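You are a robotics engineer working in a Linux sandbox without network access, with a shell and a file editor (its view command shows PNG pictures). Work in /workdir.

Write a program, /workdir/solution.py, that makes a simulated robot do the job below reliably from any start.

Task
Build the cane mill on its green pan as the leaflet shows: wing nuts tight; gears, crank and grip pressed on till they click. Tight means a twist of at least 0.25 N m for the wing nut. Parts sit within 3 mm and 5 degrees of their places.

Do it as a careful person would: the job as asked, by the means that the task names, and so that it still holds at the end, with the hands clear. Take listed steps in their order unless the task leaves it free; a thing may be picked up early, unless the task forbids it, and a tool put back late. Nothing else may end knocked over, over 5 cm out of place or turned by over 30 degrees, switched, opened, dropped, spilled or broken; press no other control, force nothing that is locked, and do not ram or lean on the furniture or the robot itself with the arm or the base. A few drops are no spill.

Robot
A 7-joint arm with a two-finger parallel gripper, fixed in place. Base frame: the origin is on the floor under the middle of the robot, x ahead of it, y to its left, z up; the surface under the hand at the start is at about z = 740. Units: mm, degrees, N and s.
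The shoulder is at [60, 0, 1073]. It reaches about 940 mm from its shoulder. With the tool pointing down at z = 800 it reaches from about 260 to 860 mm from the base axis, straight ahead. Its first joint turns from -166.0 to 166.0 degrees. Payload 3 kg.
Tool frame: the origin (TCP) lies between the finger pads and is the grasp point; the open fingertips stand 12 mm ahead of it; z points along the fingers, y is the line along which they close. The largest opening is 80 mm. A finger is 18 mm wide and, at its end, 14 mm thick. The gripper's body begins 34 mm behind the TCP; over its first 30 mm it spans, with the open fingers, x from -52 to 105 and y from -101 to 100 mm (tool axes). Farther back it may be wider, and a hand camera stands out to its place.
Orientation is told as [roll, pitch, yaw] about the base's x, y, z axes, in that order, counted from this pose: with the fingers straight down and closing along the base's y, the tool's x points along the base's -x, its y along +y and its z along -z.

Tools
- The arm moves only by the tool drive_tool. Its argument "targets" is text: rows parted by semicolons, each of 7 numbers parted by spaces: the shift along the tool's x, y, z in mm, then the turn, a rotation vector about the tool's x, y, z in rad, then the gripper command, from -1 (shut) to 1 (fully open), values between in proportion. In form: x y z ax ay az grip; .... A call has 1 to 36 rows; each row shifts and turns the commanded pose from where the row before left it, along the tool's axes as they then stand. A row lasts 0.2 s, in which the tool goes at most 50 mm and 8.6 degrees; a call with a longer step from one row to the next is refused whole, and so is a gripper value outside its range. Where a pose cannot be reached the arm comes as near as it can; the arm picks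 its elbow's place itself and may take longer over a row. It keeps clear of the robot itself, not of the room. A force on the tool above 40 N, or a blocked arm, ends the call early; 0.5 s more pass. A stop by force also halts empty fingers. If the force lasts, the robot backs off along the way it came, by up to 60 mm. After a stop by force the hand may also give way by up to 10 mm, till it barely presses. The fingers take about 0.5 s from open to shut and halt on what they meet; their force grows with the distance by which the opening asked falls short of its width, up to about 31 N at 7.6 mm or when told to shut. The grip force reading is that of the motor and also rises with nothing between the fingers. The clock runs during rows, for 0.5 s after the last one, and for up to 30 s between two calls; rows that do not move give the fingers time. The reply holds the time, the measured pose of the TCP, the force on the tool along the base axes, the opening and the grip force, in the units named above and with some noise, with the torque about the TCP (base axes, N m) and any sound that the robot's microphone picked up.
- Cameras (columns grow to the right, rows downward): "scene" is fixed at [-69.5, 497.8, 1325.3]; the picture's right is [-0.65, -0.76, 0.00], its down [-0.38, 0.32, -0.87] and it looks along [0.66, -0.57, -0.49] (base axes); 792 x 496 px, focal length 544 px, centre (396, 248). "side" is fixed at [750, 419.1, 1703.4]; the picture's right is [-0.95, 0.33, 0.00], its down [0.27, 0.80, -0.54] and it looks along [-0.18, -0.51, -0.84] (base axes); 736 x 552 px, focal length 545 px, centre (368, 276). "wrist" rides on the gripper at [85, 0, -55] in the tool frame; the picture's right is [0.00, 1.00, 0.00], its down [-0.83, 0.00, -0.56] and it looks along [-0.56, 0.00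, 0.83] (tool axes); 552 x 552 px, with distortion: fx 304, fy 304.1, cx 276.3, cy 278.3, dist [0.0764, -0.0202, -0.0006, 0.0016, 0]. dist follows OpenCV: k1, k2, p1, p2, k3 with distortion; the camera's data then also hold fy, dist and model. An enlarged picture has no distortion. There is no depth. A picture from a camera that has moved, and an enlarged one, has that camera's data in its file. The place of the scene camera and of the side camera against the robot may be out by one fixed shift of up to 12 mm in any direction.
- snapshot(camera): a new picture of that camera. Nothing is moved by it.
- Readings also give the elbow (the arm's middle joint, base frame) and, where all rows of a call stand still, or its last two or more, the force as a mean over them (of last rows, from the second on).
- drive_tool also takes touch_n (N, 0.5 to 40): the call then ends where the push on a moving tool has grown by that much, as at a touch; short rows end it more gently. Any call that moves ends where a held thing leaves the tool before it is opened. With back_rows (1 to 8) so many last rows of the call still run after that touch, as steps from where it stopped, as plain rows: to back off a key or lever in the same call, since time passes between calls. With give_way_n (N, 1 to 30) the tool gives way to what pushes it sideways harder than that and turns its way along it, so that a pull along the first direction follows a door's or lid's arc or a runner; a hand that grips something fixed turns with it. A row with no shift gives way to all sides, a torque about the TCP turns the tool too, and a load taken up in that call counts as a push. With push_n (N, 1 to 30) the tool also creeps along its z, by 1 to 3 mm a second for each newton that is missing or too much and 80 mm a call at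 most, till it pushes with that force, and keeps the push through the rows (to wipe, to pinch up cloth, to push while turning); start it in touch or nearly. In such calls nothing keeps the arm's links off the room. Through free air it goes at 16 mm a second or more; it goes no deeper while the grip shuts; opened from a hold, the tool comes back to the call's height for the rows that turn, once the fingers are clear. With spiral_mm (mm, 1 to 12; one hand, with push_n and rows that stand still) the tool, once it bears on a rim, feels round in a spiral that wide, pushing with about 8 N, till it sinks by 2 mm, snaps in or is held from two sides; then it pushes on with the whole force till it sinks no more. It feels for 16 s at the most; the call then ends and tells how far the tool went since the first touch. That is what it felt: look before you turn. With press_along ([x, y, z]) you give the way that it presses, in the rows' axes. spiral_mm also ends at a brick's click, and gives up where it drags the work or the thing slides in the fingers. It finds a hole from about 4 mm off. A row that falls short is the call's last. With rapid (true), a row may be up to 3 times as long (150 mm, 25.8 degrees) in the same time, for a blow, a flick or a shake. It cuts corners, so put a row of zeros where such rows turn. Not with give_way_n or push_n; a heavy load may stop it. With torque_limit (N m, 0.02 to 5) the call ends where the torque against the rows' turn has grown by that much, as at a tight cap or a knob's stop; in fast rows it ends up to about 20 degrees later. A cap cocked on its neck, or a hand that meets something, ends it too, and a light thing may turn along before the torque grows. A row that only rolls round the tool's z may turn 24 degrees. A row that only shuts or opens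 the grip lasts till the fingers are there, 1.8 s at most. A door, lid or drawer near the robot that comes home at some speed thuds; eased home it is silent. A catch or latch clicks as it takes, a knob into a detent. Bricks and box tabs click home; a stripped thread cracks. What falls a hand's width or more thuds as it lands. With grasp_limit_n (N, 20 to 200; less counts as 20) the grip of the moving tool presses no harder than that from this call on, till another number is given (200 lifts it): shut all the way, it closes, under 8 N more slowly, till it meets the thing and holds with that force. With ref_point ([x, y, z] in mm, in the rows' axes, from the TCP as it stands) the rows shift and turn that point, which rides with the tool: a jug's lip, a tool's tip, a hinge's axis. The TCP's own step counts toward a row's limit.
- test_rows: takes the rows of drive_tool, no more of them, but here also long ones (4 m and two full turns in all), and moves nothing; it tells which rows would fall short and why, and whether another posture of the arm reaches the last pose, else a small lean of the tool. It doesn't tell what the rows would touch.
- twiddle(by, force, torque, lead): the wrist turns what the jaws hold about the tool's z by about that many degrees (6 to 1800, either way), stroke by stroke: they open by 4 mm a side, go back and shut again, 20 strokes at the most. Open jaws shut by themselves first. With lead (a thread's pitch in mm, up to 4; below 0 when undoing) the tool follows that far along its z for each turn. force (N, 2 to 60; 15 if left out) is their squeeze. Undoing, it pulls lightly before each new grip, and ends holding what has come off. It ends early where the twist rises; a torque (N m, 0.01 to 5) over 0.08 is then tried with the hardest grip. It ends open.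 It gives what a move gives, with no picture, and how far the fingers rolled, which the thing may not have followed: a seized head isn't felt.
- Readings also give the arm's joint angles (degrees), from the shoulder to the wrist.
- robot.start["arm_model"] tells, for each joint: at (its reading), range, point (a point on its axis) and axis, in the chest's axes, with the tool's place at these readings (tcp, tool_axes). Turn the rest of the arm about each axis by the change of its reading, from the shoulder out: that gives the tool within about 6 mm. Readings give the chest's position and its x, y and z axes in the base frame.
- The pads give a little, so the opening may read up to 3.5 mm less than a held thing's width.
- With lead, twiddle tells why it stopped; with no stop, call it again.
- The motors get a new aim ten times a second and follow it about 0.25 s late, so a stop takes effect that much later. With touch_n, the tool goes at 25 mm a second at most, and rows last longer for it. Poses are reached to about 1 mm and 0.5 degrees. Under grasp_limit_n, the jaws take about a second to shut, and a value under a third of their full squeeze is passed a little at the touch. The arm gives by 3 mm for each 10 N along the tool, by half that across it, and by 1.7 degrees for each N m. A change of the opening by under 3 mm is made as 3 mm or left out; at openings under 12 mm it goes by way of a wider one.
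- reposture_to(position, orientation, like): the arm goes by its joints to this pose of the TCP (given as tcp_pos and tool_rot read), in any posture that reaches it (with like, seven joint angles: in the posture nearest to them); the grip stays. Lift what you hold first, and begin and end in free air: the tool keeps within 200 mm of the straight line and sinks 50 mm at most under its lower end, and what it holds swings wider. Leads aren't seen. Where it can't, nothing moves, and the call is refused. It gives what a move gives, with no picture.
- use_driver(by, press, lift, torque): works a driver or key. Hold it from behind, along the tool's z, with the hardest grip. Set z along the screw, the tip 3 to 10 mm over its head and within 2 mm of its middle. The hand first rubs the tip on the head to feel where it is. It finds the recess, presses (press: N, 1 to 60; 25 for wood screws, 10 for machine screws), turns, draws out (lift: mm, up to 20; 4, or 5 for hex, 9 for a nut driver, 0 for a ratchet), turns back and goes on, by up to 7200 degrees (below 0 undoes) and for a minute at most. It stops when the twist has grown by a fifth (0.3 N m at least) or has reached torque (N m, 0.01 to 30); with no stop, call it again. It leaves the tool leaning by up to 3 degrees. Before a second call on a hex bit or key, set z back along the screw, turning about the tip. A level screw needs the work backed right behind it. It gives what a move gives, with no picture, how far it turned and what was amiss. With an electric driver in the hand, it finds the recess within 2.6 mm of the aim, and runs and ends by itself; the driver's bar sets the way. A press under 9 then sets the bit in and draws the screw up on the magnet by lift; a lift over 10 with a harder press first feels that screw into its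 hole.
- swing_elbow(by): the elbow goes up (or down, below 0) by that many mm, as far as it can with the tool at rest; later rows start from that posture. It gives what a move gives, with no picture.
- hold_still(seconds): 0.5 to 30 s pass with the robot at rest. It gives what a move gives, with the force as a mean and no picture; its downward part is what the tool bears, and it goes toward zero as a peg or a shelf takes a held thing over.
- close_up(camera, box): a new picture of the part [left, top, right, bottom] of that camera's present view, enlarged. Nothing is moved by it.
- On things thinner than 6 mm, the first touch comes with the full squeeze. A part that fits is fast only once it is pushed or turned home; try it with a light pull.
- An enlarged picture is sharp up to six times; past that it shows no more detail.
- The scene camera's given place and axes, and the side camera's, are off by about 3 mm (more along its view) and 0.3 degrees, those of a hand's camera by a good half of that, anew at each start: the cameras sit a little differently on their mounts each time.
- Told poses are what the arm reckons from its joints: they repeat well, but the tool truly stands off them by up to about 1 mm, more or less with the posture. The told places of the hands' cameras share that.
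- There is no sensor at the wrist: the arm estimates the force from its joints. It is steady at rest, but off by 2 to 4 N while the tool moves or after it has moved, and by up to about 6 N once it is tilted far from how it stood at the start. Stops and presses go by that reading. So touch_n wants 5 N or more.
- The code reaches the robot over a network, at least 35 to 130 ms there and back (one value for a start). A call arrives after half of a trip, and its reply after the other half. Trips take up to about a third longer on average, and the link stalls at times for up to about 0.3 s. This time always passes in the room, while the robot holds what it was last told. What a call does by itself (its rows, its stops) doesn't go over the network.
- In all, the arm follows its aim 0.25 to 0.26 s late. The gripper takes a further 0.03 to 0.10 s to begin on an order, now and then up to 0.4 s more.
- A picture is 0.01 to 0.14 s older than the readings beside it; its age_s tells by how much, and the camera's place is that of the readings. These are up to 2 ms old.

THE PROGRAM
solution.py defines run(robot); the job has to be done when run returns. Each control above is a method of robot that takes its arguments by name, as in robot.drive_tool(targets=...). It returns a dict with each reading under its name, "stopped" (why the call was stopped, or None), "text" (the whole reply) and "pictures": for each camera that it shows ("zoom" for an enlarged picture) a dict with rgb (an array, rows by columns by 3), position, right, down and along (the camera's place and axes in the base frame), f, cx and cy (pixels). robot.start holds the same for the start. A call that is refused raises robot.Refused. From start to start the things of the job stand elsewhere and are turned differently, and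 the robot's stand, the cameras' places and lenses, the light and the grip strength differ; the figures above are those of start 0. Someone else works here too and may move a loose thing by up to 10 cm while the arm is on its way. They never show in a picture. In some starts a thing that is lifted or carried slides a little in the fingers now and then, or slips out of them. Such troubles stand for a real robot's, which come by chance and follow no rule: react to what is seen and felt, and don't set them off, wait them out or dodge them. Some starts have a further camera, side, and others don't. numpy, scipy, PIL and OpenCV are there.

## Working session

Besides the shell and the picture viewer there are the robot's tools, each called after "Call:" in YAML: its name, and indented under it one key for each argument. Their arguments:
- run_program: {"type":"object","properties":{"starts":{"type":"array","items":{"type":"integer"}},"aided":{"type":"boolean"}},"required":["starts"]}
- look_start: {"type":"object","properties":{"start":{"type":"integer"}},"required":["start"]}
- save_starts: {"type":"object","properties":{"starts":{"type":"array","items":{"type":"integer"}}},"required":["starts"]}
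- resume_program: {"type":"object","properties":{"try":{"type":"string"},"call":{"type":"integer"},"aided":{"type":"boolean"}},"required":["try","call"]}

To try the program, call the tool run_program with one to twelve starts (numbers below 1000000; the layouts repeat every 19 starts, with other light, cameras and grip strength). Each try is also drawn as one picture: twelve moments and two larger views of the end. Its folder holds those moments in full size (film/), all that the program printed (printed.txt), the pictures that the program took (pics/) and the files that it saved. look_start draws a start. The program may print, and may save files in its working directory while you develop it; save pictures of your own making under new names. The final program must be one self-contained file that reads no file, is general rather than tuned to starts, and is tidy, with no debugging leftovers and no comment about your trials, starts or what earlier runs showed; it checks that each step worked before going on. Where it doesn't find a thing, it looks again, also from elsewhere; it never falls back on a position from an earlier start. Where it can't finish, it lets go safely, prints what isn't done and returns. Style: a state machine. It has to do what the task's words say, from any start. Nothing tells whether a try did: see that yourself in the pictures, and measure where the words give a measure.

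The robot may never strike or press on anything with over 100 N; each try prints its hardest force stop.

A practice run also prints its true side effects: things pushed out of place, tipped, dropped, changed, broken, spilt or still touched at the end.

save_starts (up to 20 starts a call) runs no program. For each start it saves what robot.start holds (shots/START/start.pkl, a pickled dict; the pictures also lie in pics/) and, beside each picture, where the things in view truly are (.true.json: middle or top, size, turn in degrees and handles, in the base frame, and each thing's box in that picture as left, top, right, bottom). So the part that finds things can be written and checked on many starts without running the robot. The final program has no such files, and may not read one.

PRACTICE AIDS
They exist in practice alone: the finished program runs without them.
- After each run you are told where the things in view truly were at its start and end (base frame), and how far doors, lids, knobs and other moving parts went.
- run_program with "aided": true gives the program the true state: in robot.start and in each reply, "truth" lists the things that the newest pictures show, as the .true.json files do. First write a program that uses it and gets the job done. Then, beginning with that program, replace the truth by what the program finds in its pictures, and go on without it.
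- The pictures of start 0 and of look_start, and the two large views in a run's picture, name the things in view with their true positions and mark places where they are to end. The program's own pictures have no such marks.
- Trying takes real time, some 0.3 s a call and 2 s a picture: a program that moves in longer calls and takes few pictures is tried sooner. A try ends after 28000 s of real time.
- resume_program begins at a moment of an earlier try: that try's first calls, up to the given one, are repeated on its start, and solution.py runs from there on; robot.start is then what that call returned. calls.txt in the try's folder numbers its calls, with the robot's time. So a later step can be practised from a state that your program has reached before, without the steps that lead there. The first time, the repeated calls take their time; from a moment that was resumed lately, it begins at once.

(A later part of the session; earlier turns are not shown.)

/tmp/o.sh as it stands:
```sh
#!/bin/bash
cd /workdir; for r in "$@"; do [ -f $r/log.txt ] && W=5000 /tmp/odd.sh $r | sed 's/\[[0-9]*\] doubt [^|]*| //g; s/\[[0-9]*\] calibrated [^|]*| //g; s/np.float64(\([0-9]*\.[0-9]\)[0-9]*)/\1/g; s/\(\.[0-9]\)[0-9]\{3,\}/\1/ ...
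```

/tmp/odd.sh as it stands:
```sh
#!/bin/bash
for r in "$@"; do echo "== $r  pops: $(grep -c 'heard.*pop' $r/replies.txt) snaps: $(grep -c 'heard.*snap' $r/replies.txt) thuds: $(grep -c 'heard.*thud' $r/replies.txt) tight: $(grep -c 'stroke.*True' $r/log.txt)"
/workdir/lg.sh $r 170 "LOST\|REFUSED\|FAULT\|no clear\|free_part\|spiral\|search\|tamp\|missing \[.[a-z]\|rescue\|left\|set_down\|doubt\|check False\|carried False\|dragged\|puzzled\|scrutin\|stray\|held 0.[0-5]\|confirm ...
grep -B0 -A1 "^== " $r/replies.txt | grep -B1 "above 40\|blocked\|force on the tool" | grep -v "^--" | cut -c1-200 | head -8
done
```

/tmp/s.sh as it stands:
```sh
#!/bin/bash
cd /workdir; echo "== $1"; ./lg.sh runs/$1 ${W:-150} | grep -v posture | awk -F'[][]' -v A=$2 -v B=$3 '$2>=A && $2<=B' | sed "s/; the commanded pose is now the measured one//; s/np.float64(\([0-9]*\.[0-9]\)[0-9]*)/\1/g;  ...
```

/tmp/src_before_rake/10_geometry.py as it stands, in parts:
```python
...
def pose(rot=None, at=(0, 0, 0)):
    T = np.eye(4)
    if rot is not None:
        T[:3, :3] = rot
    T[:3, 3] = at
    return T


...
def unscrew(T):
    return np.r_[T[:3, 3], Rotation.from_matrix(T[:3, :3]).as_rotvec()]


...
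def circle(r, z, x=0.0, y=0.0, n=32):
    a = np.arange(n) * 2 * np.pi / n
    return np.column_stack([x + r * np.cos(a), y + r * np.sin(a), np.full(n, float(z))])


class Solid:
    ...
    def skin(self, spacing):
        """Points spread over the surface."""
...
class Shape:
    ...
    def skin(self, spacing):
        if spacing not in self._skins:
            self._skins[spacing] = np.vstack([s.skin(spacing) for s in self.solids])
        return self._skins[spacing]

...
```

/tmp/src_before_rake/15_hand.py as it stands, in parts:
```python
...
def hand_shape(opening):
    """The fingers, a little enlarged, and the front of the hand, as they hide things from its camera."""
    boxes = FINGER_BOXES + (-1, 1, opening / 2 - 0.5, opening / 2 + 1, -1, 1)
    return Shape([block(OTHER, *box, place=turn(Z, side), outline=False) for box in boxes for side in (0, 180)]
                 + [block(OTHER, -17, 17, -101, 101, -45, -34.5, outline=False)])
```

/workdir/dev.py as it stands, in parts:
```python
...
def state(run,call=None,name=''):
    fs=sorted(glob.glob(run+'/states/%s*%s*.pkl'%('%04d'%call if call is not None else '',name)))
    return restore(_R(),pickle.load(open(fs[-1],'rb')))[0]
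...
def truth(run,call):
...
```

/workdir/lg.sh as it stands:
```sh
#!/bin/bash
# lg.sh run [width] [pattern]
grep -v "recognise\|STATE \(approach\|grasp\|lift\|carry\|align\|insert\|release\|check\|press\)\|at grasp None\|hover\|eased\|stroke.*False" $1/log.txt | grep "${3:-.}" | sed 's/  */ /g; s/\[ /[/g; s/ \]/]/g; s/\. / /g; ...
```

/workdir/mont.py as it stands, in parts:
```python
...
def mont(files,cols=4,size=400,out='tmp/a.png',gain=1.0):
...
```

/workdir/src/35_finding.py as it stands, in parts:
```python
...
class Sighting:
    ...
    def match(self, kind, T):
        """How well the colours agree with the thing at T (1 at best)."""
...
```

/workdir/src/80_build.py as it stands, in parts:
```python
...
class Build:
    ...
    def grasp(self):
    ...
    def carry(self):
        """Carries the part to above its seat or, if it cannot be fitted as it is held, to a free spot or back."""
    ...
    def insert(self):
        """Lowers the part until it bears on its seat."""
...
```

Call:
run_program:
  starts: [102,103,104,105,106,107,108,109,110,111,112,113]
  aided: true

```text
start 102: the program ran to its end; ended at 944 s after 657 calls; force stops 0; side effects: none; picture: runs/044_start102/film.png
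truly, at the start (base frame, mm): side roller middle [479.0, 389.0, 810.0], turned -116.0 degrees; side roller middle [724.0, -4.0, 810.0], turned -9.0 degrees; drive roller middle [714.0, 124.0, 822.0], turned 14.0 degrees; spacer sleeve middle [572.0, 333.0, 796.0], turned -94.0 degrees; spacer sleeve middle [567.0, 253.0, 796.0], turned -94.0 degrees; mill bridge middle [697.0, -430.0, 750.0], turned 113.0 degrees; juice strainer middle [843.0, 339.0, 756.0], turned 124.0 degrees; wing nut middle [364.0, 95.0, 751.0], turned 173.0 degrees; wing nut middle [376.0, 37.0, 751.0], turned 72.0 degrees; brass gear middle [327.0, -312.0, 754.0], turned 151.0 degrees; steel gear middle [376.0, -66.0, 752.0], turned -40.0 degrees; steel gear middle [358.0, -196.0, 752.0], turned 22.0 degrees; mill crank middle [706.0, -177.0, 752.0], turned 39.0 degrees; crank grip middle [505.0, -474.0, 754.0], turned 5.0 degrees; peg board middle [569.0, 293.0, 754.0], turned -94.0 degrees
truly, at the end (base frame, mm): side roller middle [582.0, 56.0, 852.0], turned -102.0 degrees; side roller middle [582.0, -56.0, 852.0], turned -126.0 degrees; drive roller middle [582.0, -1.0, 865.0], turned -118.0 degrees; spacer sleeve middle [581.0, -125.0, 828.0], turned -37.0 degrees; spacer sleeve middle [582.0, 125.0, 828.0], turned -156.0 degrees; mill bridge middle [582.0, -1.0, 886.0], turned 90.0 degrees; juice strainer middle [511.0, 0.0, 786.0], turned -104.0 degrees; wing nut middle [582.0, -125.0, 907.0], turned 138.0 degrees; wing nut middle [582.0, 125.0, 907.0], turned 56.0 degrees; brass gear middle [581.0, -2.0, 911.0], turned -157.0 degrees; steel gear middle [583.0, -57.0, 910.0], turned -84.0 degrees; steel gear middle [582.0, 56.0, 910.0], turned 108.0 degrees; mill crank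 middle [582.0, -56.0, 946.0], turned -90.0 degrees; crank grip middle [582.0, -113.0, 966.0], turned -8.0 degrees
Done.

start 103: the program ran to its end; ended at 967 s after 678 calls; force stops 0; side effects: none; picture: runs/044_start103/film.png
truly, at the start (base frame, mm): side roller middle [481.0, 407.0, 810.0], turned 62.0 degrees; side roller middle [802.0, 323.0, 810.0], turned -121.0 degrees; drive roller middle [703.0, 479.0, 822.0], turned -120.0 degrees; spacer sleeve middle [560.0, 425.0, 796.0], turned -90.0 degrees; spacer sleeve middle [561.0, 345.0, 796.0], turned -90.0 degrees; mill bridge middle [616.0, -359.0, 750.0], turned 102.0 degrees; juice strainer middle [718.0, 125.0, 756.0], turned 38.0 degrees; wing nut middle [481.0, 249.0, 751.0], turned -129.0 degrees; wing nut middle [332.0, 224.0, 751.0], turned -127.0 degrees; brass gear middle [339.0, -444.0, 754.0], turned -28.0 degrees; steel gear middle [444.0, -193.0, 752.0], turned -8.0 degrees; steel gear middle [484.0, -296.0, 752.0], turned -177.0 degrees; mill crank middle [349.0, -16.0, 752.0], turned 118.0 degrees; crank grip middle [719.0, -367.0, 754.0], turned -113.0 degrees; peg board middle [560.0, 385.0, 754.0], turned -90.0 degrees
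truly, at the end (base frame, mm): side roller middle [582.0, 56.0, 852.0], turned -20.0 degrees; side roller middle [582.0, -56.0, 852.0], turned -2.0 degrees; drive roller middle [582.0, 0.0, 865.0], turned 30.0 degrees; spacer sleeve middle [582.0, -124.0, 828.0], turned 71.0 degrees; spacer sleeve middle [582.0, 125.0, 828.0], turned 8.0 degrees; mill bridge middle [583.0, 0.0, 886.0], turned -90.0 degrees; juice strainer middle [511.0, 1.0, 786.0], turned -26.0 degrees; wing nut middle [582.0, 125.0, 907.0], turned -173.0 degrees; wing nut middle [582.0, -125.0, 907.0], turned 134.0 degrees; brass gear middle [582.0, -1.0, 911.0], turned -159.0 degrees; steel gear middle [583.0, 56.0, 910.0], turned 74.0 degrees; steel gear middle [582.0, -56.0, 910.0], turned -82.0 degrees; mill crank middle [583.0, -54.0, 947.0], turned -89.0 degrees; crank grip middle [583.0, -111.0, 967.0], turned -9.0 degrees
Done.

start 104: the program ran to its end; ended at 1089 s after 713 calls; force stops 0; side effects: none; picture: runs/044_start104/film.png
truly, at the start (base frame, mm): side roller middle [756.0, 462.0, 767.0], turned -83.0 degrees; side roller middle [727.0, 81.0, 810.0], turned -57.0 degrees; drive roller middle [766.0, 329.0, 822.0], turned -7.0 degrees; spacer sleeve middle [536.0, 395.0, 796.0], turned -98.0 degrees; spacer sleeve middle [525.0, 315.0, 796.0], turned -98.0 degrees; mill bridge middle [643.0, -384.0, 750.0], turned -88.0 degrees; juice strainer middle [327.0, 90.0, 756.0], turned 18.0 degrees; wing nut middle [357.0, 342.0, 751.0], turned -140.0 degrees; wing nut middle [436.0, 291.0, 751.0], turned -153.0 degrees; brass gear middle [426.0, -274.0, 754.0], turned 85.0 degrees; steel gear middle [696.0, -97.0, 752.0], turned 100.0 degrees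; steel gear middle [400.0, -389.0, 752.0], turned 64.0 degrees; mill crank middle [286.0, -115.0, 752.0], turned -108.0 degrees; crank grip middle [761.0, -297.0, 754.0], turned -168.0 degrees
truly, at the end (base frame, mm): side roller middle [582.0, -56.0, 852.0], turned 83.0 degrees; side roller middle [582.0, 56.0, 852.0], turned 24.0 degrees; drive roller middle [582.0, -1.0, 865.0], turned 136.0 degrees; spacer sleeve middle [583.0, -125.0, 828.0], turned 56.0 degrees; spacer sleeve middle [582.0, 125.0, 828.0], turned 101.0 degrees; mill bridge middle [582.0, 0.0, 886.0], turned -90.0 degrees; juice strainer middle [512.0, 0.0, 786.0], turned 7.0 degrees; wing nut middle [582.0, 125.0, 907.0], turned 149.0 degrees; wing nut middle [582.0, -125.0, 907.0], turned -12.0 degrees; brass gear middle [582.0, -1.0, 911.0], turned -26.0 degrees; steel gear middle [582.0, -56.0, 910.0], turned -124.0 degrees; steel gear middle [582.0, 56.0, 910.0], turned -155.0 degrees; mill crank middle [582.0, -55.0, 946.0], turned -90.0 degrees; crank grip middle [582.0, -112.0, 966.0], turned 14.0 degrees
Done.

start 105: the program ran to its end; ended at 1140 s after 725 calls; force stops 0; side effects: none; picture: runs/044_start105/film.png
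truly, at the start (base frame, mm): side roller middle [817.0, 267.0, 810.0], turned 162.0 degrees; side roller middle [847.0, 404.0, 767.0], turned 92.0 degrees; drive roller middle [800.0, 13.0, 822.0], turned -107.0 degrees; spacer sleeve middle [541.0, 414.0, 796.0], turned -67.0 degrees; spacer sleeve middle [572.0, 340.0, 796.0], turned -67.0 degrees; mill bridge middle [754.0, -339.0, 750.0], turned -87.0 degrees; juice strainer middle [780.0, 181.0, 756.0], turned -86.0 degrees; wing nut middle [656.0, 264.0, 751.0], turned 4.0 degrees; wing nut middle [805.0, 103.0, 751.0], turned 52.0 degrees; brass gear middle [483.0, -288.0, 754.0], turned -105.0 degrees; steel gear middle [596.0, -412.0, 752.0], turned -94.0 degrees; steel gear middle [872.0, -339.0, 752.0], turned 77.0 degrees; mill crank middle [464.0, 10.0, 752.0], turned -165.0 degrees; crank grip middle [833.0, -122.0, 754.0], turned -43.0 degrees
truly, at the end (base frame, mm): side roller middle [682.0, 56.0, 852.0], turned -2.0 degrees; side roller middle [682.0, -56.0, 852.0], turned 169.0 degrees; drive roller middle [682.0, 0.0, 865.0], turned 176.0 degrees; spacer sleeve middle [682.0, -126.0, 828.0], turned -152.0 degrees; spacer sleeve middle [683.0, 125.0, 828.0], turned 45.0 degrees; mill bridge middle [682.0, 0.0, 886.0], turned 90.0 degrees; juice strainer middle [612.0, -1.0, 786.0], turned 13.0 degrees; wing nut middle [682.0, 125.0, 907.0], turned 160.0 degrees; wing nut middle [682.0, -125.0, 907.0], turned 37.0 degrees; brass gear middle [682.0, -1.0, 911.0], turned -152.0 degrees; steel gear middle [682.0, 56.0, 910.0], turned 7.0 degrees; steel gear middle [682.0, -55.0, 910.0], turned 106.0 degrees; mill crank middle [682.0, -54.0, 947.0], turned -90.0 degrees; crank grip middle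 [682.0, -111.0, 967.0], turned -100.0 degrees
Done.

start 106: the program ran to its end; ended at 963 s after 492 calls; force stops 0; side effects: none; picture: runs/044_start106/film.png
truly, at the start (base frame, mm): side roller middle [548.0, 320.0, 810.0], turned 111.0 degrees; side roller middle [898.0, 317.0, 810.0], turned -171.0 degrees; drive roller middle [532.0, -32.0, 822.0], turned 85.0 degrees; spacer sleeve middle [725.0, 346.0, 796.0], turned -94.0 degrees; spacer sleeve middle [719.0, 266.0, 796.0], turned -94.0 degrees; mill bridge middle [829.0, -430.0, 750.0], turned 87.0 degrees; juice strainer middle [580.0, 204.0, 756.0], turned -6.0 degrees; wing nut middle [634.0, 186.0, 751.0], turned -97.0 degrees; wing nut middle [563.0, 98.0, 751.0], turned -117.0 degrees; brass gear middle [506.0, -134.0, 754.0], turned -178.0 degrees; steel gear middle [699.0, -322.0, 752.0], turned -165.0 degrees; steel gear middle [513.0, -460.0, 752.0], turned 139.0 degrees; mill crank middle [868.0, -106.0, 752.0], turned 71.0 degrees; crank grip middle [620.0, -488.0, 754.0], turned -101.0 degrees
truly, at the end (base frame, mm): side roller middle [732.0, 6.0, 852.0], turned 135.0 degrees; side roller middle [732.0, -106.0, 852.0], turned -119.0 degrees; drive roller middle [732.0, -50.0, 865.0], turned 164.0 degrees; spacer sleeve middle [732.0, -175.0, 828.0], turned -171.0 degrees; spacer sleeve middle [733.0, 75.0, 828.0], turned -15.0 degrees; mill bridge middle [791.0, -527.0, 750.0], turned 67.0 degrees; juice strainer middle [661.0, -50.0, 786.0], turned 109.0 degrees; wing nut middle [634.0, 186.0, 751.0], turned -97.0 degrees; wing nut middle [563.0, 98.0, 751.0], turned -117.0 degrees; brass gear middle [506.0, -134.0, 754.0], turned -178.0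 degrees; steel gear middle [528.0, -305.0, 752.0], turned 164.0 degrees; steel gear middle [513.0, -460.0, 752.0], turned 139.0 degrees; mill crank middle [520.0, 469.0, 752.0], turned -135.0 degrees; crank grip middle [656.0, -320.0, 769.0], turned -136.0 degrees
Not done: bridge, wing nut, wing nut, brass gear, steel gear, steel gear, crank, grip

start 107: the program ran to its end; ended at 1178 s after 762 calls; force stops 0; side effects: none; picture: runs/044_start107/film.png
truly, at the start (base frame, mm): side roller middle [889.0, 325.0, 810.0], turned -139.0 degrees; side roller middle [574.0, 154.0, 768.0], turned -63.0 degrees; drive roller middle [777.0, -96.0, 822.0], turned 48.0 degrees; spacer sleeve middle [520.0, 259.0, 796.0], turned -66.0 degrees; spacer sleeve middle [548.0, 206.0, 800.0], turned -79.0 degrees; mill bridge middle [489.0, -424.0, 750.0], turned -99.0 degrees; juice strainer middle [772.0, 65.0, 756.0], turned -36.0 degrees; wing nut middle [632.0, 260.0, 751.0], turned 99.0 degrees; wing nut middle [499.0, 388.0, 751.0], turned 175.0 degrees; brass gear middle [753.0, -536.0, 754.0], turned -29.0 degrees; steel gear middle [687.0, -373.0, 752.0], turned 174.0 degrees; steel gear middle [393.0, -100.0, 752.0], turned 176.0 degrees; mill crank middle [741.0, -268.0, 752.0], turned 25.0 degrees; crank grip middle [627.0, -547.0, 754.0], turned 151.0 degrees; peg board middle [536.0, 223.0, 754.0], turned -65.0 degrees
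truly, at the end (base frame, mm): side roller middle [632.0, -106.0, 852.0], turned -1.0 degrees; side roller middle [632.0, 6.0, 852.0], turned -93.0 degrees; drive roller middle [632.0, -50.0, 865.0], turned 152.0 degrees; spacer sleeve middle [633.0, 75.0, 828.0], turned 146.0 degrees; spacer sleeve middle [632.0, -176.0, 828.0], turned -18.0 degrees; mill bridge middle [632.0, -50.0, 886.0], turned 90.0 degrees; juice strainer middle [561.0, -51.0, 786.0], turned 132.0 degrees; wing nut middle [632.0, -175.0, 907.0], turned 106.0 degrees; wing nut middle [632.0, 75.0, 907.0], turned 84.0 degrees; brass gear middle [632.0, -51.0, 911.0], turned 172.0 degrees; steel gear middle [632.0, -105.0, 910.0], turned 107.0 degrees; steel gear middle [632.0, 6.0, 910.0], turned 139.0 degrees; mill crank middle [633.0, -105.0, 947.0], turned -90.0 degrees; crank grip middle [633.0, -162.0, 966.0], turned -100.0 degrees
Done.

start 108: the program ran to its end; ended at 1348 s after 851 calls; force stops 0; side effects: none; picture: runs/044_start108/film.png
truly, at the start (base frame, mm): side roller middle [817.0, 458.0, 810.0], turned -128.0 degrees; side roller middle [764.0, 403.0, 767.0], turned -90.0 degrees; drive roller middle [367.0, 283.0, 822.0], turned 29.0 degrees; spacer sleeve middle [469.0, 442.0, 796.0], turned -108.0 degrees; spacer sleeve middle [444.0, 366.0, 796.0], turned -108.0 degrees; mill bridge middle [615.0, -293.0, 750.0], turned -89.0 degrees; juice strainer middle [391.0, 107.0, 756.0], turned 113.0 degrees; wing nut middle [734.0, 271.0, 751.0], turned 15.0 degrees; wing nut middle [447.0, 534.0, 751.0], turned 148.0 degrees; brass gear middle [713.0, -134.0, 754.0], turned -176.0 degrees; steel gear middle [706.0, 98.0, 752.0], turned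 21.0 degrees; steel gear middle [443.0, -224.0, 752.0], turned -32.0 degrees; mill crank middle [545.0, -304.0, 752.0], turned -87.0 degrees; crank grip middle [786.0, -206.0, 754.0], turned -175.0 degrees
truly, at the end (base frame, mm): side roller middle [582.0, 44.0, 852.0], turned -19.0 degrees; side roller middle [582.0, 156.0, 852.0], turned 8.0 degrees; drive roller middle [582.0, 100.0, 865.0], turned -170.0 degrees; spacer sleeve middle [582.0, -25.0, 828.0], turned 172.0 degrees; spacer sleeve middle [582.0, 225.0, 828.0], turned 61.0 degrees; mill bridge middle [583.0, 100.0, 886.0], turned 90.0 degrees; juice strainer middle [511.0, 100.0, 786.0], turned 121.0 degrees; wing nut middle [582.0, -25.0, 907.0], turned 22.0 degrees; wing nut middle [582.0, 225.0, 907.0], turned -179.0 degrees; brass gear middle [582.0, 99.0, 911.0], turned 137.0 degrees; steel gear middle [582.0, 44.0, 910.0], turned 144.0 degrees; steel gear middle [582.0, 156.0, 910.0], turned 172.0 degrees; mill crank middle [583.0, 45.0, 947.0], turned -89.0 degrees; crank grip middle [584.0, -12.0, 966.0], turned 17.0 degrees
Done.

start 109: the program ran to its end; ended at 1089 s after 725 calls; force stops 0; side effects: none; picture: runs/044_start109/film.png
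truly, at the start (base frame, mm): side roller middle [718.0, 429.0, 767.0], turned 175.0 degrees; side roller middle [848.0, 217.0, 810.0], turned 19.0 degrees; drive roller middle [562.0, 126.0, 767.0], turned 82.0 degrees; spacer sleeve middle [554.0, 323.0, 796.0], turned -104.0 degrees; spacer sleeve middle [535.0, 245.0, 796.0], turned -104.0 degrees; mill bridge middle [704.0, -519.0, 750.0], turned -92.0 degrees; juice strainer middle [743.0, -54.0, 756.0], turned -6.0 degrees; wing nut middle [486.0, 16.0, 751.0], turned -79.0 degrees; wing nut middle [472.0, 125.0, 751.0], turned -77.0 degrees; brass gear middle [396.0, -362.0, 754.0], turned -25.0 degrees; steel gear middle [780.0, -136.0, 752.0], turned 99.0 degrees; steel gear middle [566.0, -504.0, 752.0], turned 110.0 degrees; mill crank middle [461.0, -103.0, 752.0], turned -98.0 degrees; crank grip middle [828.0, -439.0, 754.0], turned 89.0 degrees
truly, at the end (base frame, mm): side roller middle [632.0, -44.0, 852.0], turned -164.0 degrees; side roller middle [632.0, -156.0, 852.0], turned 141.0 degrees; drive roller middle [632.0, -101.0, 865.0], turned 22.0 degrees; spacer sleeve middle [632.0, -225.0, 828.0], turned -146.0 degrees; spacer sleeve middle [632.0, 25.0, 828.0], turned 57.0 degrees; mill bridge middle [632.0, -100.0, 886.0], turned -90.0 degrees; juice strainer middle [561.0, -101.0, 786.0], turned -17.0 degrees; wing nut middle [632.0, 25.0, 907.0], turned 151.0 degrees; wing nut middle [632.0, -225.0, 907.0], turned -65.0 degrees; brass gear middle [632.0, -102.0, 911.0], turned -121.0 degrees; steel gear middle [633.0, -156.0, 910.0], turned 8.0 degrees; steel gear middle [632.0, -44.0, 910.0], turned -57.0 degrees; mill crank middle [633.0, -155.0, 947.0], turned -90.0 degrees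; crank grip middle [633.0, -212.0, 966.0], turned -67.0 degrees
Done.

start 110: the program ran to its end; ended at 970 s after 673 calls; force stops 0; side effects: none; picture: runs/044_start110/film.png
truly, at the start (base frame, mm): side roller middle [846.0, 211.0, 810.0], turned -157.0 degrees; side roller middle [729.0, 60.0, 810.0], turned -12.0 degrees; drive roller middle [411.0, 124.0, 822.0], turned -108.0 degrees; spacer sleeve middle [500.0, 275.0, 796.0], turned -84.0 degrees; spacer sleeve middle [509.0, 196.0, 796.0], turned -84.0 degrees; mill bridge middle [716.0, -413.0, 750.0], turned -80.0 degrees; juice strainer middle [348.0, -95.0, 756.0], turned 100.0 degrees; wing nut middle [768.0, 129.0, 751.0], turned -176.0 degrees; wing nut middle [686.0, -25.0, 751.0], turned -112.0 degrees; brass gear middle [405.0, -273.0, 754.0], turned 54.0 degrees; steel gear middle [449.0, -448.0, 752.0], turned -55.0 degrees; steel gear middle [584.0, -492.0, 752.0], turned 149.0 degrees; mill crank middle [589.0, -339.0, 752.0], turned 107.0 degrees; crank grip middle [400.0, -559.0, 754.0], turned 155.0 degrees; peg board middle [505.0, 235.0, 754.0], turned -84.0 degrees; roller rack middle [645.0, 230.0, 749.0], turned -90.0 degrees
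truly, at the end (base frame, mm): side roller middle [582.0, -156.0, 852.0], turned -39.0 degrees; side roller middle [582.0, -44.0, 852.0], turned 79.0 degrees; drive roller middle [582.0, -101.0, 865.0], turned -129.0 degrees; spacer sleeve middle [582.0, -225.0, 828.0], turned -179.0 degrees; spacer sleeve middle [582.0, 25.0, 828.0], turned -61.0 degrees; mill bridge middle [582.0, -101.0, 886.0], turned -90.0 degrees; juice strainer middle [511.0, -100.0, 786.0], turned 114.0 degrees; wing nut middle [582.0, -225.0, 907.0], turned 55.0 degrees; wing nut middle [582.0, 25.0, 907.0], turned -121.0 degrees; brass gear middle [582.0, -101.0, 911.0], turned 107.0 degrees; steel gear middle [582.0, -44.0, 910.0], turned 9.0 degrees; steel gear middle [582.0, -156.0, 910.0], turned -156.0 degrees; mill crank middle [583.0, -156.0, 946.0], turned -90.0 degrees; crank grip middle [583.0, -212.0, 966.0], turned -75.0 degrees
Done.

start 111: the program ran to its end; ended at 1081 s after 713 calls; force stops 0; side effects: none; picture: runs/044_start111/film.png
truly, at the start (base frame, mm): side roller middle [123.0, 685.0, 810.0], turned -62.0 degrees; side roller middle [201.0, 633.0, 810.0], turned 25.0 degrees; drive roller middle [449.0, 732.0, 822.0], turned 81.0 degrees; spacer sleeve middle [187.0, 754.0, 796.0], turned -47.0 degrees; spacer sleeve middle [242.0, 696.0, 796.0], turned -47.0 degrees; mill bridge middle [749.0, 373.0, 750.0], turned -40.0 degrees; juice strainer middle [223.0, 465.0, 756.0], turned 91.0 degrees; wing nut middle [241.0, 550.0, 751.0], turned -150.0 degrees; wing nut middle [60.0, 780.0, 751.0], turned 4.0 degrees; brass gear middle [742.0, 192.0, 754.0], turned 114.0 degrees; steel gear middle [293.0, 397.0, 752.0],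 turned 87.0 degrees; steel gear middle [600.0, 99.0, 752.0], turned -6.0 degrees; mill crank middle [551.0, 613.0, 752.0], turned 160.0 degrees; crank grip middle [434.0, 215.0, 754.0], turned 5.0 degrees
truly, at the end (base frame, mm): side roller middle [522.0, 443.0, 852.0], turned 122.0 degrees; side roller middle [443.0, 522.0, 852.0], turned -54.0 degrees; drive roller middle [483.0, 482.0, 865.0], turned -107.0 degrees; spacer sleeve middle [570.0, 394.0, 828.0], turned 75.0 degrees; spacer sleeve middle [394.0, 570.0, 828.0], turned 40.0 degrees; mill bridge middle [482.0, 483.0, 886.0], turned -45.0 degrees; juice strainer middle [431.0, 432.0, 786.0], turned -152.0 degrees; wing nut middle [394.0, 571.0, 907.0], turned 132.0 degrees; wing nut middle [570.0, 394.0, 907.0], turned 115.0 degrees; brass gear middle [483.0, 482.0, 911.0], turned 156.0 degrees; steel gear middle [443.0, 523.0, 910.0], turned 11.0 degrees; steel gear middle [522.0, 443.0, 910.0], turned -17.0 degrees; mill crank middle [521.0, 444.0, 947.0], turned -45.0 degrees; crank grip middle [562.0, 404.0, 966.0], turned -31.0 degrees
Done.

start 112: the program ran to its end; ended at 1089 s after 733 calls; force stops 0; side effects: none; picture: runs/044_start112/film.png
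truly, at the start (base frame, mm): side roller middle [874.0, 324.0, 767.0], turned 90.0 degrees; side roller middle [759.0, 301.0, 767.0], turned 54.0 degrees; drive roller middle [355.0, 130.0, 822.0], turned -97.0 degrees; spacer sleeve middle [516.0, 329.0, 796.0], turned -82.0 degrees; spacer sleeve middle [527.0, 250.0, 796.0], turned -82.0 degrees; mill bridge middle [651.0, -435.0, 750.0], turned -48.0 degrees; juice strainer middle [438.0, 349.0, 756.0], turned -64.0 degrees; wing nut middle [504.0, 468.0, 751.0], turned 138.0 degrees; wing nut middle [715.0, 194.0, 751.0], turned -12.0 degrees; brass gear middle [473.0, -438.0, 754.0], turned -36.0 degrees; steel gear middle [434.0, 66.0, 752.0], turned -179.0 degrees; steel gear middle [678.0, 77.0, 752.0], turned -116.0 degrees; mill crank middle [393.0, -143.0, 752.0], turned 144.0 degrees; crank grip middle [624.0, -223.0, 754.0], turned -111.0 degrees
truly, at the end (base frame, mm): side roller middle [582.0, -56.0, 852.0], turned -127.0 degrees; side roller middle [582.0, 56.0, 852.0], turned 39.0 degrees; drive roller middle [582.0, 0.0, 865.0], turned -115.0 degrees; spacer sleeve middle [582.0, -124.0, 828.0], turned -11.0 degrees; spacer sleeve middle [581.0, 125.0, 828.0], turned -108.0 degrees; mill bridge middle [582.0, 0.0, 886.0], turned 90.0 degrees; juice strainer middle [511.0, 0.0, 786.0], turned -89.0 degrees; wing nut middle [582.0, 125.0, 907.0], turned 4.0 degrees; wing nut middle [582.0, -125.0, 907.0], turned -46.0 degrees; brass gear middle [582.0, -1.0, 911.0], turned -90.0 degrees; steel gear middle [582.0, 56.0, 910.0], turned -122.0 degrees; steel gear middle [582.0, -55.0, 910.0], turned 173.0 degrees; mill crank middle [582.0, -54.0, 947.0], turned -90.0 degrees; crank grip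 middle [582.0, -111.0, 967.0], turned -28.0 degrees
Done.

start 113: the program ran to its end; ended at 1033 s after 700 calls; force stops 0; side effects: none; picture: runs/044_start113/film.png
truly, at the start (base frame, mm): side roller middle [769.0, 212.0, 767.0], turned -72.0 degrees; side roller middle [732.0, 274.0, 810.0], turned -6.0 degrees; drive roller middle [550.0, 31.0, 822.0], turned 28.0 degrees; spacer sleeve middle [553.0, 221.0, 796.0], turned -79.0 degrees; spacer sleeve middle [568.0, 142.0, 796.0], turned -79.0 degrees; mill bridge middle [724.0, -459.0, 750.0], turned -108.0 degrees; juice strainer middle [458.0, 186.0, 756.0], turned 114.0 degrees; wing nut middle [418.0, -248.0, 751.0], turned 146.0 degrees; wing nut middle [409.0, -79.0, 751.0], turned -30.0 degrees; brass gear middle [354.0, -384.0, 754.0], turned 164.0 degrees; steel gear middle [711.0, -196.0, 752.0], turned 92.0 degrees; steel gear middle [499.0, -586.0, 752.0], turned -119.0 degrees; mill crank middle [597.0, -472.0, 752.0], turned 94.0 degrees; crank grip middle [388.0, -601.0, 754.0], turned 31.0 degrees
truly, at the end (base frame, mm): side roller middle [582.0, -256.0, 852.0], turned -74.0 degrees; side roller middle [582.0, -144.0, 852.0], turned -42.0 degrees; drive roller middle [582.0, -200.0, 865.0], turned -12.0 degrees; spacer sleeve middle [582.0, -325.0, 828.0], turned -59.0 degrees; spacer sleeve middle [582.0, -76.0, 828.0], turned -34.0 degrees; mill bridge middle [583.0, -200.0, 886.0], turned -90.0 degrees; juice strainer middle [511.0, -200.0, 786.0], turned 91.0 degrees; wing nut middle [582.0, -75.0, 907.0], turned -43.0 degrees; wing nut middle [582.0, -325.0, 907.0], turned 122.0 degrees; brass gear middle [582.0, -201.0, 911.0], turned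 -150.0 degrees; steel gear middle [583.0, -144.0, 910.0], turned 41.0 degrees; steel gear middle [582.0, -255.0, 910.0], turned 130.0 degrees; mill crank middle [583.0, -255.0, 947.0], turned -90.0 degrees; crank grip middle [582.0, -312.0, 966.0], turned -88.0 degrees; peg board middle [560.0, 182.0, 754.0], turned -79.0 degrees
Done.
```

```bash
cd /workdir && W=2500 /tmp/o.sh runs/044_start106; W=500 /tmp/o.sh runs/044_start10[2-57-9] runs/044_start11*; /tmp/s.sh 044_start106 230 330 | cut -c1-160 | head -70
```

```text
== runs/044_start106  pops: 0 snaps: 0 thuds: 0 tight: 0
[85] set_down steel gear | [96] rescue grasp at [139.1 0.9 24.8] span 58.99 tilt [26.6] drag [-60 0 0] | [108] c bridge 0.15 | [110] c bridge 0.11 | [111] left bridge [829.1 -429.7 751.4] | [112] search bridge | [118] rescue grasp at [-18.8 1 25.1] span 61.94 tilt [32.9] drag [-46 38.6 0] | [131] c bridge 0.15 | [133] c bridge 0.17 | [134] left bridge [802.1 -432.2 751.3] | [134] search bridge | [163] set_down grip | [175] rescue grasp at [47.7 3 5.8] span 34.29 tilt [4.4] drag None | [190] set_down crank | [490] give_up bridge | 
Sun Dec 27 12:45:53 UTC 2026
== runs/044_start102  pops: 0 snaps: 5 thuds: 0 tight: 2
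[586] set_down crank | 
== runs/044_start103  pops: 0 snaps: 5 thuds: 0 tight: 2
[189] c sleeve 0.4 | [583] set_down crank | [640] set_down grip | 
== runs/044_start104  pops: 0 snaps: 5 thuds: 0 tight: 2
[147] set_down side roller | [621] set_down crank | [675] set_down grip | 
== runs/044_start105  pops: 0 snaps: 5 thuds: 0 tight: 2
[163] set_down side roller | [629] set_down crank | [687] set_down grip | 
== runs/044_start107  pops: 0 snaps: 5 thuds: 0 tight: 2
[29] left wing nut [631.4 261.3 751.3] | [74] stray 3 [548.2 214.1 762.8] | [80] puzzled sleeve 0.7 [548.5 205.4 801.6] 27.94 3 [550.2 212 795.6] | [93] search strainer | [169] set_down side roller | [454] free_part wing nut | [461] free_part wing nut | [462] spiral | [668] set_down crank | [722] set_down grip | 
== runs/044_start108  pops: 0 snaps: 5 thuds: 3 tight: 2
[131] set_down side roller | [183] LOST slip 0.0 [622.9 128 1137.5] | [185] search side roller | [194] c drive roller 0.29 | [196] c drive roller 0.29 | [198] search drive roller | [200] c drive roller 0.31 | [202] c drive roller 0.24 | [206] stray 2 [578.4 89.7 795.4] | [212] puzzled drive roller 0.76 [577.2 85.6 865.6] 12.21 3 [577 89.6 838.7] | [212] stray 2 [633.6 124 784.3] | [251] set_down side roller | [389] LOST slip 0.0 [447.3 534 786] | [391] search wing nut | [654] LOST slip 0.0 [442.
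== runs/044_start109  pops: 0 snaps: 5 thuds: 0 tight: 2
[122] set_down side roller | [400] free_part wing nut | [407] free_part wing nut | [408] spiral | [615] set_down crank | [658] rescue grasp at [-10.7 -2.2 29.1] span 61.88 tilt [47.4] drag [-120 0 0] | [668] dragged None [-1.1 0 -1.5] | [686] set_down grip | 
== runs/044_start110  pops: 0 snaps: 5 thuds: 0 tight: 2
[372] set_down wing nut | 
== runs/044_start111  pops: 0 snaps: 5 thuds: 0 tight: 2
[618] set_down crank | [640] set_down crank | 
== runs/044_start112  pops: 0 snaps: 5 thuds: 0 tight: 2
[59] c strainer 0.03 | [62] c strainer 0.03 | [64] c strainer 0.06 | [65] left strainer [437.8 350 756.2] | [66] search strainer | [78] scrutinising strainer 0.83 | [78] scrutinised strainer 0.83 (0.2, 0.1) | [134] no clear route -0.01 | [145] no clear route -7.88 | [178] set_down side roller | [637] set_down crank | [693] set_down grip | 
== runs/044_start113  pops: 0 snaps: 5 thuds: 0 tight: 2
[158] LOST slip 0.0 [770.7 210.4 787.6] | [160] search side roller | [270] free_part bridge | [610] set_down crank | [629] LOST slip 0.0 [345 -408.3 782.7] | [631] search crank | 
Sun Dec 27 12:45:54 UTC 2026
== 044_start106
[232] confirm strainer 0.92 0 [-0.1 0.2 0.5] 0.04
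[232] holes 0.45 1.0
[232] check True 0.25 0.52 0.02 False
[232] begin_step strainer
[232] locate_seat drive roller
[232] choose drive roller
[235] confirm drive roller 0.9 0 [0.2 -0.4 0.5] 0.25
[236] move 0.0 True grasp at [0 0 143] w 16 tilt [0.1] at [531.9 -32.3 823.9]
[239] confirm drive roller 0.83 0 [-0.6 0.4 0.2] 0.26
[243] width 15.9 16 32.9 [1 0.4 -0.6]
[245] held 0.83 [0.2 0.3 -0.7] [-0.1 0 0.3]
[248] carried True True tilt [0.2] 15.9 None
[249] held 0.83 [0 0.2 0] [0.1 -0.1 0.3]
[254] held 0.84 [-0.1 -0.1 -0.1] [0.1 0.1 0.2]
[254] inserted stopped in row 6: 0.31 -0.11 0.12 [-1.1 1.6 -2.5] [-0.3 -0.2 0] []
[257] confirm drive roller 0.86 0 [-0.5 -0.3 0.7] 0.26
[257] check True 0.38 0.72 0.16 False
[257] begin_step drive roller
[257] locate_seat side roller
[257] choose side roller
[259] confirm side roller 0.94 0 [-0.5 -0.2 0.3] 0.08
[260] move 0.0 True grasp at [0 0 129] w 12 tilt [0.1] at [547.9 319.7 811.4]
[263] confirm side roller 0.84 0 [0 -0.1 -0.1] 0.52
[267] width 11.7 12 33.0 [0.4 -0.6 -0.1]
[269] held 0.83 [-0.4 0.4 -0.5] [0 -0.2 -0.1]
[272] carried True True tilt [0.1] 11.7 None
[273] held 0.84 [-0.2 0.1 0] [-0.1 0.2 -0.2]
[278] held 0.84 [-0.4 0 0] [0 0.4 -0.4]
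[278] inserted None 0.49 -0.33 0.46 [-1.8 0.7 4.9] [0.1 0.2 0] []
[281] confirm side roller 0.84 0 [-0.1 0.1 0.3] 0.51
[281] check True 0.74 0.29 0.51 False
[281] begin_step side roller
[281] locate_seat side roller
[281] choose side roller
[284] confirm side roller 0.82 0 [0.2 0.5 0.7] 0.19
[285] move 1.77 True grasp at [-1.5 -1 128.4] w 12 tilt [37.5] at [898 316.6 811.6]
[289] confirm side roller 0.87 0 [-0.7 0.5 -0.8] 1.34
[293] width 11.7 12 33.3 [-0.8 -1.4 0.2]
[295] held 0.89 [0.5 0.4 0] [-0.1 -0.1 -0.3]
[299] carried True True tilt [37.8] 11.7 None
[300] held 0.86 [-0.3 -0.3 -0.1] [0 0.1 0.1]
[305] held 0.84 [0.1 0 0.1] [0.1 0.1 -0.1]
[305] inserted stopped in row 6: 0.69 -0.28 0.26 [-0.7 -1.4 -3.4] [0.1 -0.2 -0.1] []
[308] confirm side roller 0.83 0 [0 -0.4 -0.7] 0.2
[308] check True 0.4 -0.69 0.09 False
[308] begin_step side roller
[308] locate_seat sleeve
[308] choose sleeve
[312] confirm sleeve 0.9 0 [0.5 0.3 0] 0.05
[313] move 1.25 True grasp at [0 0 95] w 22 tilt [0.1] at [719.5 265.9 796.8]
[316] confirm sleeve 0.95 0 [-0.2 0.4 -0.4] 3.42
[320] width 21.3 22 33.2 [-1.1 0.3 -0.4]
[322] held 0.94 [-0.2 0.5 0.3] [0 -0.1 0.1]
[325] carried True True tilt [0.3] 21.3 None
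[326] held 0.94 [0.2 0 -0.2] [-0.1 0 0]
```

View /workdir/runs/044_start106/film.png

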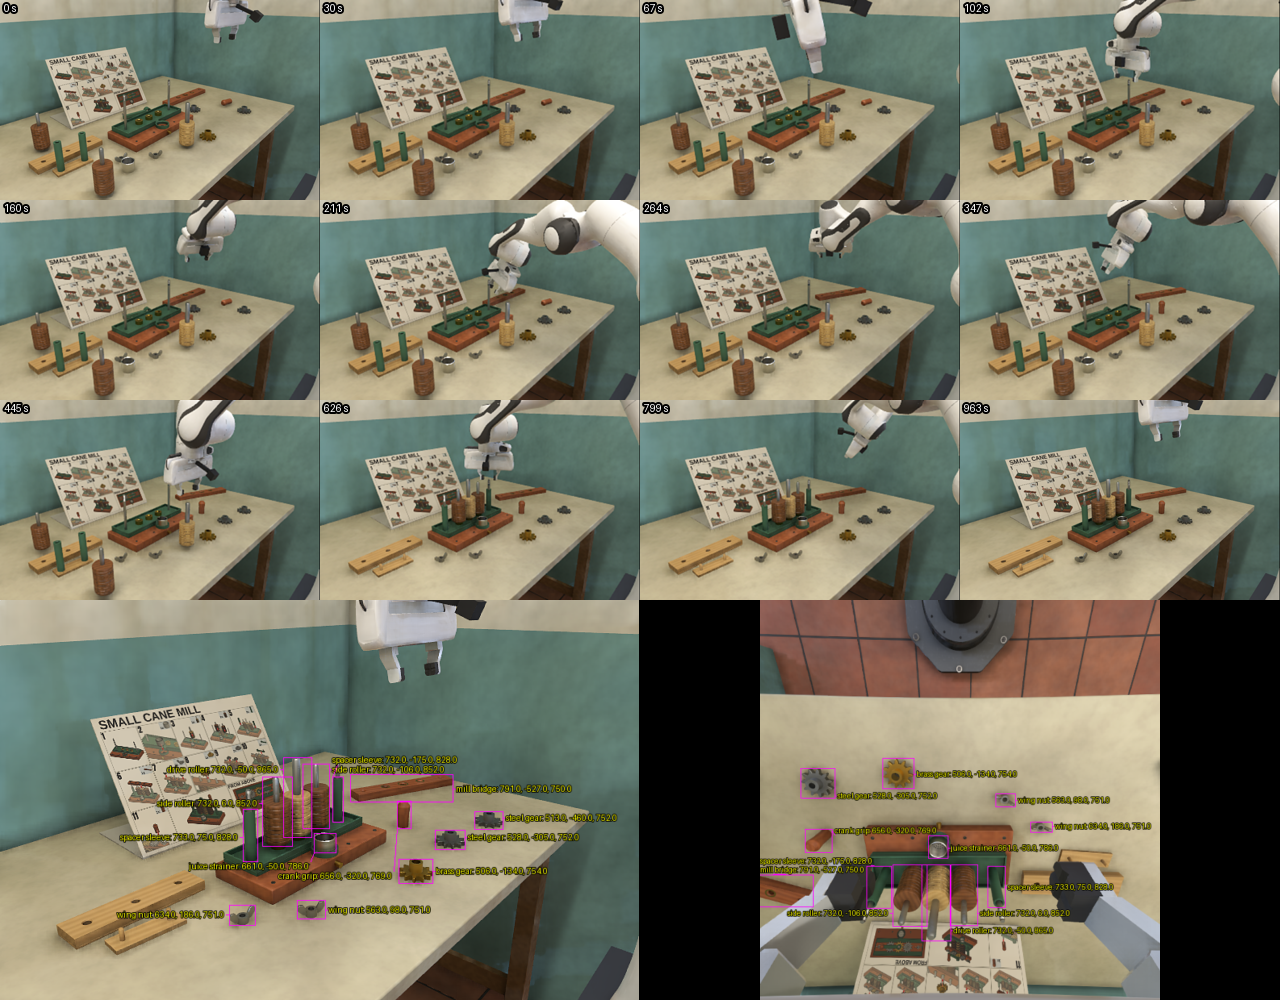

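```bash
cd /workdir && /tmp/s.sh 044_start106 88 140 | cut -c1-160 | head -40; /tmp/s.sh 044_start106 350 385 | cut -c1-160 | head -30; cat /tmp/plan.py; python3 - <<'EOF'
import sys; sys.path.insert(0,'/tmp')
from c import *
for c in (95,108,110,116,131,133,140):
    t=truth('runs/044_start106',c); print(c,[(np.round(x['centre']).tolist(),x['yaw']) for x in t if 'bridge' in x['name']])
EOF
sed -n '/def within_reach/,/def rough_takes/p' src/60_planning.py
```

```text
== 044_start106
[88] set down stopped in row 5: -0.45 [-1.6 -0.5 -1]
[88] leave steel gear
[90] watch steel gear
[92] confirm steel gear 0.83 0 [-0.3 0.2 0.3] 0.27
[92] watched True 0 0.0 [0.03, 0.03]
[92] begin_step steel gear
[92] choose bridge
[95] confirm bridge 0.84 0 [0 -0.2 0.4] 0.12
[96] improvise bridge
[96] rescue grasp at [139.1 0.9 24.8] span 58.99 tilt [26.6] drag [-60 0 0]
[100] confirm bridge 0.85 0 [0.5 0.7 -0.1] 0.09
[104] width 0.0 46 20.7 [0.6 -0.3 -0.3]
[106] choose bridge
[108] confirm bridge 0.15 0 [-7.6 -7.2 0] 1.29
[110] confirm bridge 0.11 0 [-6.5 -2.6 0] 0.58
[111] left bridge [829.1 -429.7 751.4]
[112] search bridge
[115] missing []
[115] begin_step bridge
[115] choose bridge
[117] confirm bridge 0.78 0 [0.3 0.1 0.6] 0.18
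[118] improvise bridge
[118] rescue grasp at [-18.8 1 25.1] span 61.94 tilt [32.9] drag [-46 38.6 0]
[121] confirm bridge 0.83 0 [-0.6 0.3 0.3] 0.18
[126] width 0.0 46 23.9 [-2.3 2.6 14.6]
[128] choose bridge
[131] confirm bridge 0.15 0 [-15.4 12.5 0] 1.19
[133] confirm bridge 0.17 0 [14.3 -8.1 0] 1.22
[134] left bridge [802.1 -432.2 751.3]
[134] search bridge
[137] missing []
[137] begin_step bridge
[137] choose bridge
[139] confirm bridge 0.83 0 [0 -0.7 0.4] 0.02
[140] improvise bridge
== 044_start106
[353] carried True True tilt [0.4] 20.1 None
[354] held 0.92 [0 -0.1 0] [0 0.1 0.2]
[359] held 0.84 [0 0 0] [0 0 0.2]
[359] inserted None 0.64 8.97 0.2 [-0.6 -0.5 -1.8] [-0.1 -0.2 0.2] []
[362] confirm sleeve 0.89 0 [0.5 0.4 0.2] 0.25
[362] check True 0.67 0.2 0.11 False
[362] begin_step sleeve
[362] locate_seat bridge
[362] choose bridge
[364] confirm bridge 0.82 0 [0.2 0.4 0.3] 0.23
[365] improvise bridge
[369] confirm roller rack 0.96 0 [0 0.4 0.4] 0.09
[369] begin_step bridge
[369] locate_seat bridge
[369] choose bridge
[374] confirm bridge 0.82 0 [0.1 -0.1 -0.1] 0.14
[375] improvise bridge
[380] confirm roller rack 0.96 0 [0.1 -0.1 -0.2] 0.06
[380] begin_step bridge
[380] locate_seat bridge
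[380] choose bridge
[385] confirm bridge 0.83 0 [-0.1 0.3 0] 0.12
import sys; sys.path.insert(0,'/tmp'); from c import *
def plan(b,extra=()):
    im=np.full((700,700,3),255,np.uint8)
    px=lambda p:np.round(np.column_stack([350-np.asarray(p)[:,1]*.33,520-np.asarray(p)[:,0]*.33])).astype(np.int32)
    cv2.polylines(im,[px(b.scene.table[:,0])],True,(0,150,0),1)
    for q in px(b.scene.cloud(None,False)): cv2.circle(im,tuple(map(int,q)),1,(0,0,0),-1)
    cv2.circle(im,(350,520),5,(255,0,0),-1)
    for pts,col in extra:
        for q in px(pts): cv2.circle(im,tuple(map(int,q)),2,col,-1)
    return im
if __name__=='__main__':
  ims=[]
  for run,c in (('runs/032_start52',367),('runs/032_start54',281)):
    b=state(run,c,'set_down'); t=b.thing
    sp=np.array(b.planner.free_spots(t)); print(sp,b.planner.spot_cost(t,sp),[b.scene.on_table(p) for p in sp],b.place[:3,3])
    ims.append(plan(b,[(sp,(0,0,255)),(carry(b.place,t.shape.skin(12)),(255,0,255))]))
  mont(ims,2,700)
95 [([829.0, -430.0, 750.0], 87.0)]
108 [([803.0, -432.0, 750.0], 66.0)]
110 [([803.0, -432.0, 750.0], 66.0)]
116 [([803.0, -432.0, 750.0], 66.0)]
131 [([791.0, -527.0, 750.0], 67.0)]
133 [([791.0, -527.0, 750.0], 67.0)]
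140 [([791.0, -527.0, 750.0], 67.0)]
    def within_reach(self, thing, T):
        """Whether the thing could be taken squarely if it lay at T."""
        kept, thing.pose = thing.pose, T
        move = self.best_move(thing, np.zeros(len(thing.kind.grasps[0])), lambda *holds: 0, ())
        thing.pose = kept
        return move is not None

    def shut_in(self, steps):
        """The loose parts that could not be taken at their turn, when the steps before them are done."""
        scene, kept, found = self.scene, self.scene.things, {}
        scene.things = list(kept)
        for step, following in zip(steps, steps[1:] + [None]):
            if following is None or following.kind is not step.kind:
                loose = scene.loose(step.kind)
                found.update({thing: step for thing in loose if not self.within_reach(thing, thing.pose)})
                scene.things = [thing for thing in scene.things if thing not in loose]
            scene.things.append(Thing(step.kind, scene.mill @ step.seat))
            scene.things[-1].fitted = True
        scene.things = kept
        return found

    def rough_takes(self, thing, avoid):
```

```bash
cd /workdir && python3 - <<'EOF'
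import re
for t in open('runs/044_start106/replies.txt').read().split('\n== '):
    n=int(t.lstrip('= ').split()[0])
    if 99<=n<=106 or 120<=n<=128:
        L=t.split('\n'); print(L[0][:70], '|', ' '.join(l for l in L if re.match(r' ?(clock|tcp_pos|tool_rot|contact_f|grip_|stopp|sound|heard)',l))[:260])
EOF
python3 - <<'EOF'
import sys; sys.path.insert(0,'/tmp')
from plan import *
run='runs/044_start106'
ims=[]
for c in (100,121):
    b=state(run,c,'grasp'); t=b.thing; m=b.move
    take=t.pose@m.grasp
    print(np.round(m.grasp,2), m.span, np.round(unscrew(m.slew)[3:]*57.3,1))
    H=hand_shape(int(m.span+9))
    for ax in ((0,1),(1,2),(0,2)):
        im=np.full((400,400,3),255,np.uint8)
        P=t.shape.skin(2); Q=carry(m.grasp,H.skin(1.5)); o=m.grasp[:3,3]
        for pts,col in ((P,(0,0,200)),(Q[np.linalg.norm(Q-o,axis=1)<60],(0,0,0))):
            for p in pts:
                cv2.circle(im,(int(200+3*(p-o)[ax[0]]),int(200-3*(p-o)[ax[1]])),1,col,-1)
        ims.append(im)
mont(ims,3,400)
EOF
```

```text
99 drive_tool {} 1  |  clock: 212.9 tcp_pos: [810.5, -310.7, 829.0] tool_rot: [14.4, 22.6, -108.1] contact_force: [-1.4, -0.8, -2.9] grip_width: 67.8 grip_force: 0.0
100 close_up {'camera': 'wrist', 'box': [130, 141, 541, 552]} 1  | 
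101 drive_tool {} 2  |  clock: 214.0 tcp_pos: [820.1, -303.2, 807.1] tool_rot: [14.5, 22.6, -108.1] contact_force: [-0.1, -1.1, -1.4] grip_width: 67.8 grip_force: 0.1
102 drive_tool {'touch_n': 9} 8  |  clock: 216.1 tcp_pos: [833.2, -292.6, 770.7] tool_rot: [14.4, 22.6, -108.1] contact_force: [-0.8, -1.4, -2.0] grip_width: 67.8 grip_force: 0.1
103 drive_tool {'touch_n': 9} 4  |  clock: 217.5 tcp_pos: [835.4, -290.4, 766.6] tool_rot: [14.4, 22.6, -108.1] contact_force: [-1.6, -1.5, -2.7] grip_width: 67.8 grip_force: 0.0
104 drive_tool {} 1  |  clock: 219.2 tcp_pos: [836.8, -292.2, 775.4] tool_rot: [14.8, 22.2, -107.5] contact_force: [0.6, -0.3, -0.3] grip_width: 0.0 grip_force: 20.7 stopped in row 1: the held thing left the tool; the commanded pose is now the measured one
105 drive_tool {} 1  |  clock: 220.4 tcp_pos: [837.7, -292.4, 774.6] tool_rot: [14.7, 22.2, -107.6] contact_force: [-0.4, -0.1, -1.6] grip_width: 78.9 grip_force: 0.0
106 drive_tool {} 5  |  clock: 221.9 tcp_pos: [812.8, -311.0, 836.7] tool_rot: [14.7, 22.3, -107.6] contact_force: [-0.9, 0.4, -3.7] grip_width: 78.9 grip_force: 0.1
120 drive_tool {} 1  |  clock: 251.3 tcp_pos: [782.8, -412.0, 825.0] tool_rot: [-14.4, 30.0, 80.6] contact_force: [0.3, 0.6, -1.0] grip_width: 70.8 grip_force: 0.0
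121 close_up {'camera': 'wrist', 'box': [0, 0, 552, 552]} 1  | 
122 drive_tool {} 2  |  clock: 252.4 tcp_pos: [786.3, -424.1, 804.2] tool_rot: [-14.4, 30.0, 80.6] contact_force: [-0.1, 0.5, -1.5] grip_width: 70.8 grip_force: 0.0
123 drive_tool {'touch_n': 9} 8  |  clock: 254.5 tcp_pos: [792.8, -445.5, 770.6] tool_rot: [-14.3, 30.0, 80.6] contact_force: [0.5, 2.2, -0.3] grip_width: 70.8 grip_force: 0.0
124 drive_tool {'touch_n': 9} 4  |  clock: 255.9 tcp_pos: [794.3, -448.2, 768.1] tool_rot: [-14.5, 30.0, 80.5] contact_force: [0.2, 2.6, 2.4] grip_width: 70.8 grip_force: 0.1
125 drive_tool {'touch_n': 9} 2  |  clock: 256.8 tcp_pos: [794.2, -448.5, 767.7] tool_rot: [-14.9, 30.0, 80.4] contact_force: [0.4, 1.8, 4.0] grip_width: 71.1 grip_force: 0.6
126 drive_tool {} 1  |  clock: 258.2 tcp_pos: [794.6, -449.4, 775.0] tool_rot: [-15.0, 30.4, 79.9] contact_force: [-2.3, 2.6, 14.6] grip_width: 0.0 grip_force: 23.9
127 drive_tool {} 1  |  clock: 260.6 tcp_pos: [794.3, -449.2, 775.0] tool_rot: [-15.0, 30.3, 79.9] contact_force: [1.0, 1.4, -0.4] grip_width: 79.8 grip_force: 0.1
128 drive_tool {} 5  |  clock: 262.1 tcp_pos: [781.5, -411.8, 822.4] tool_rot: [-14.5, 30.1, 80.2] contact_force: [0.3, 0.5, -1.6] grip_width: 79.8 grip_force: 0.0
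[[  0.89  -0.34   0.29 139.13]
 [ -0.24  -0.91  -0.33   0.93]
 [  0.38   0.22  -0.9   24.82]
 [  0.     0.     0.     1.  ]] 58.985925506326566 [-12.9   1.8 -20.3]
[[ -0.84  -0.37  -0.41 -18.78]
 [ -0.22   0.91  -0.36   1.04]
 [  0.5   -0.21  -0.84  25.09]
 [  0.     0.     0.     1.  ]] 61.94325078970496 [-12.1  -1.6  21.9]
```

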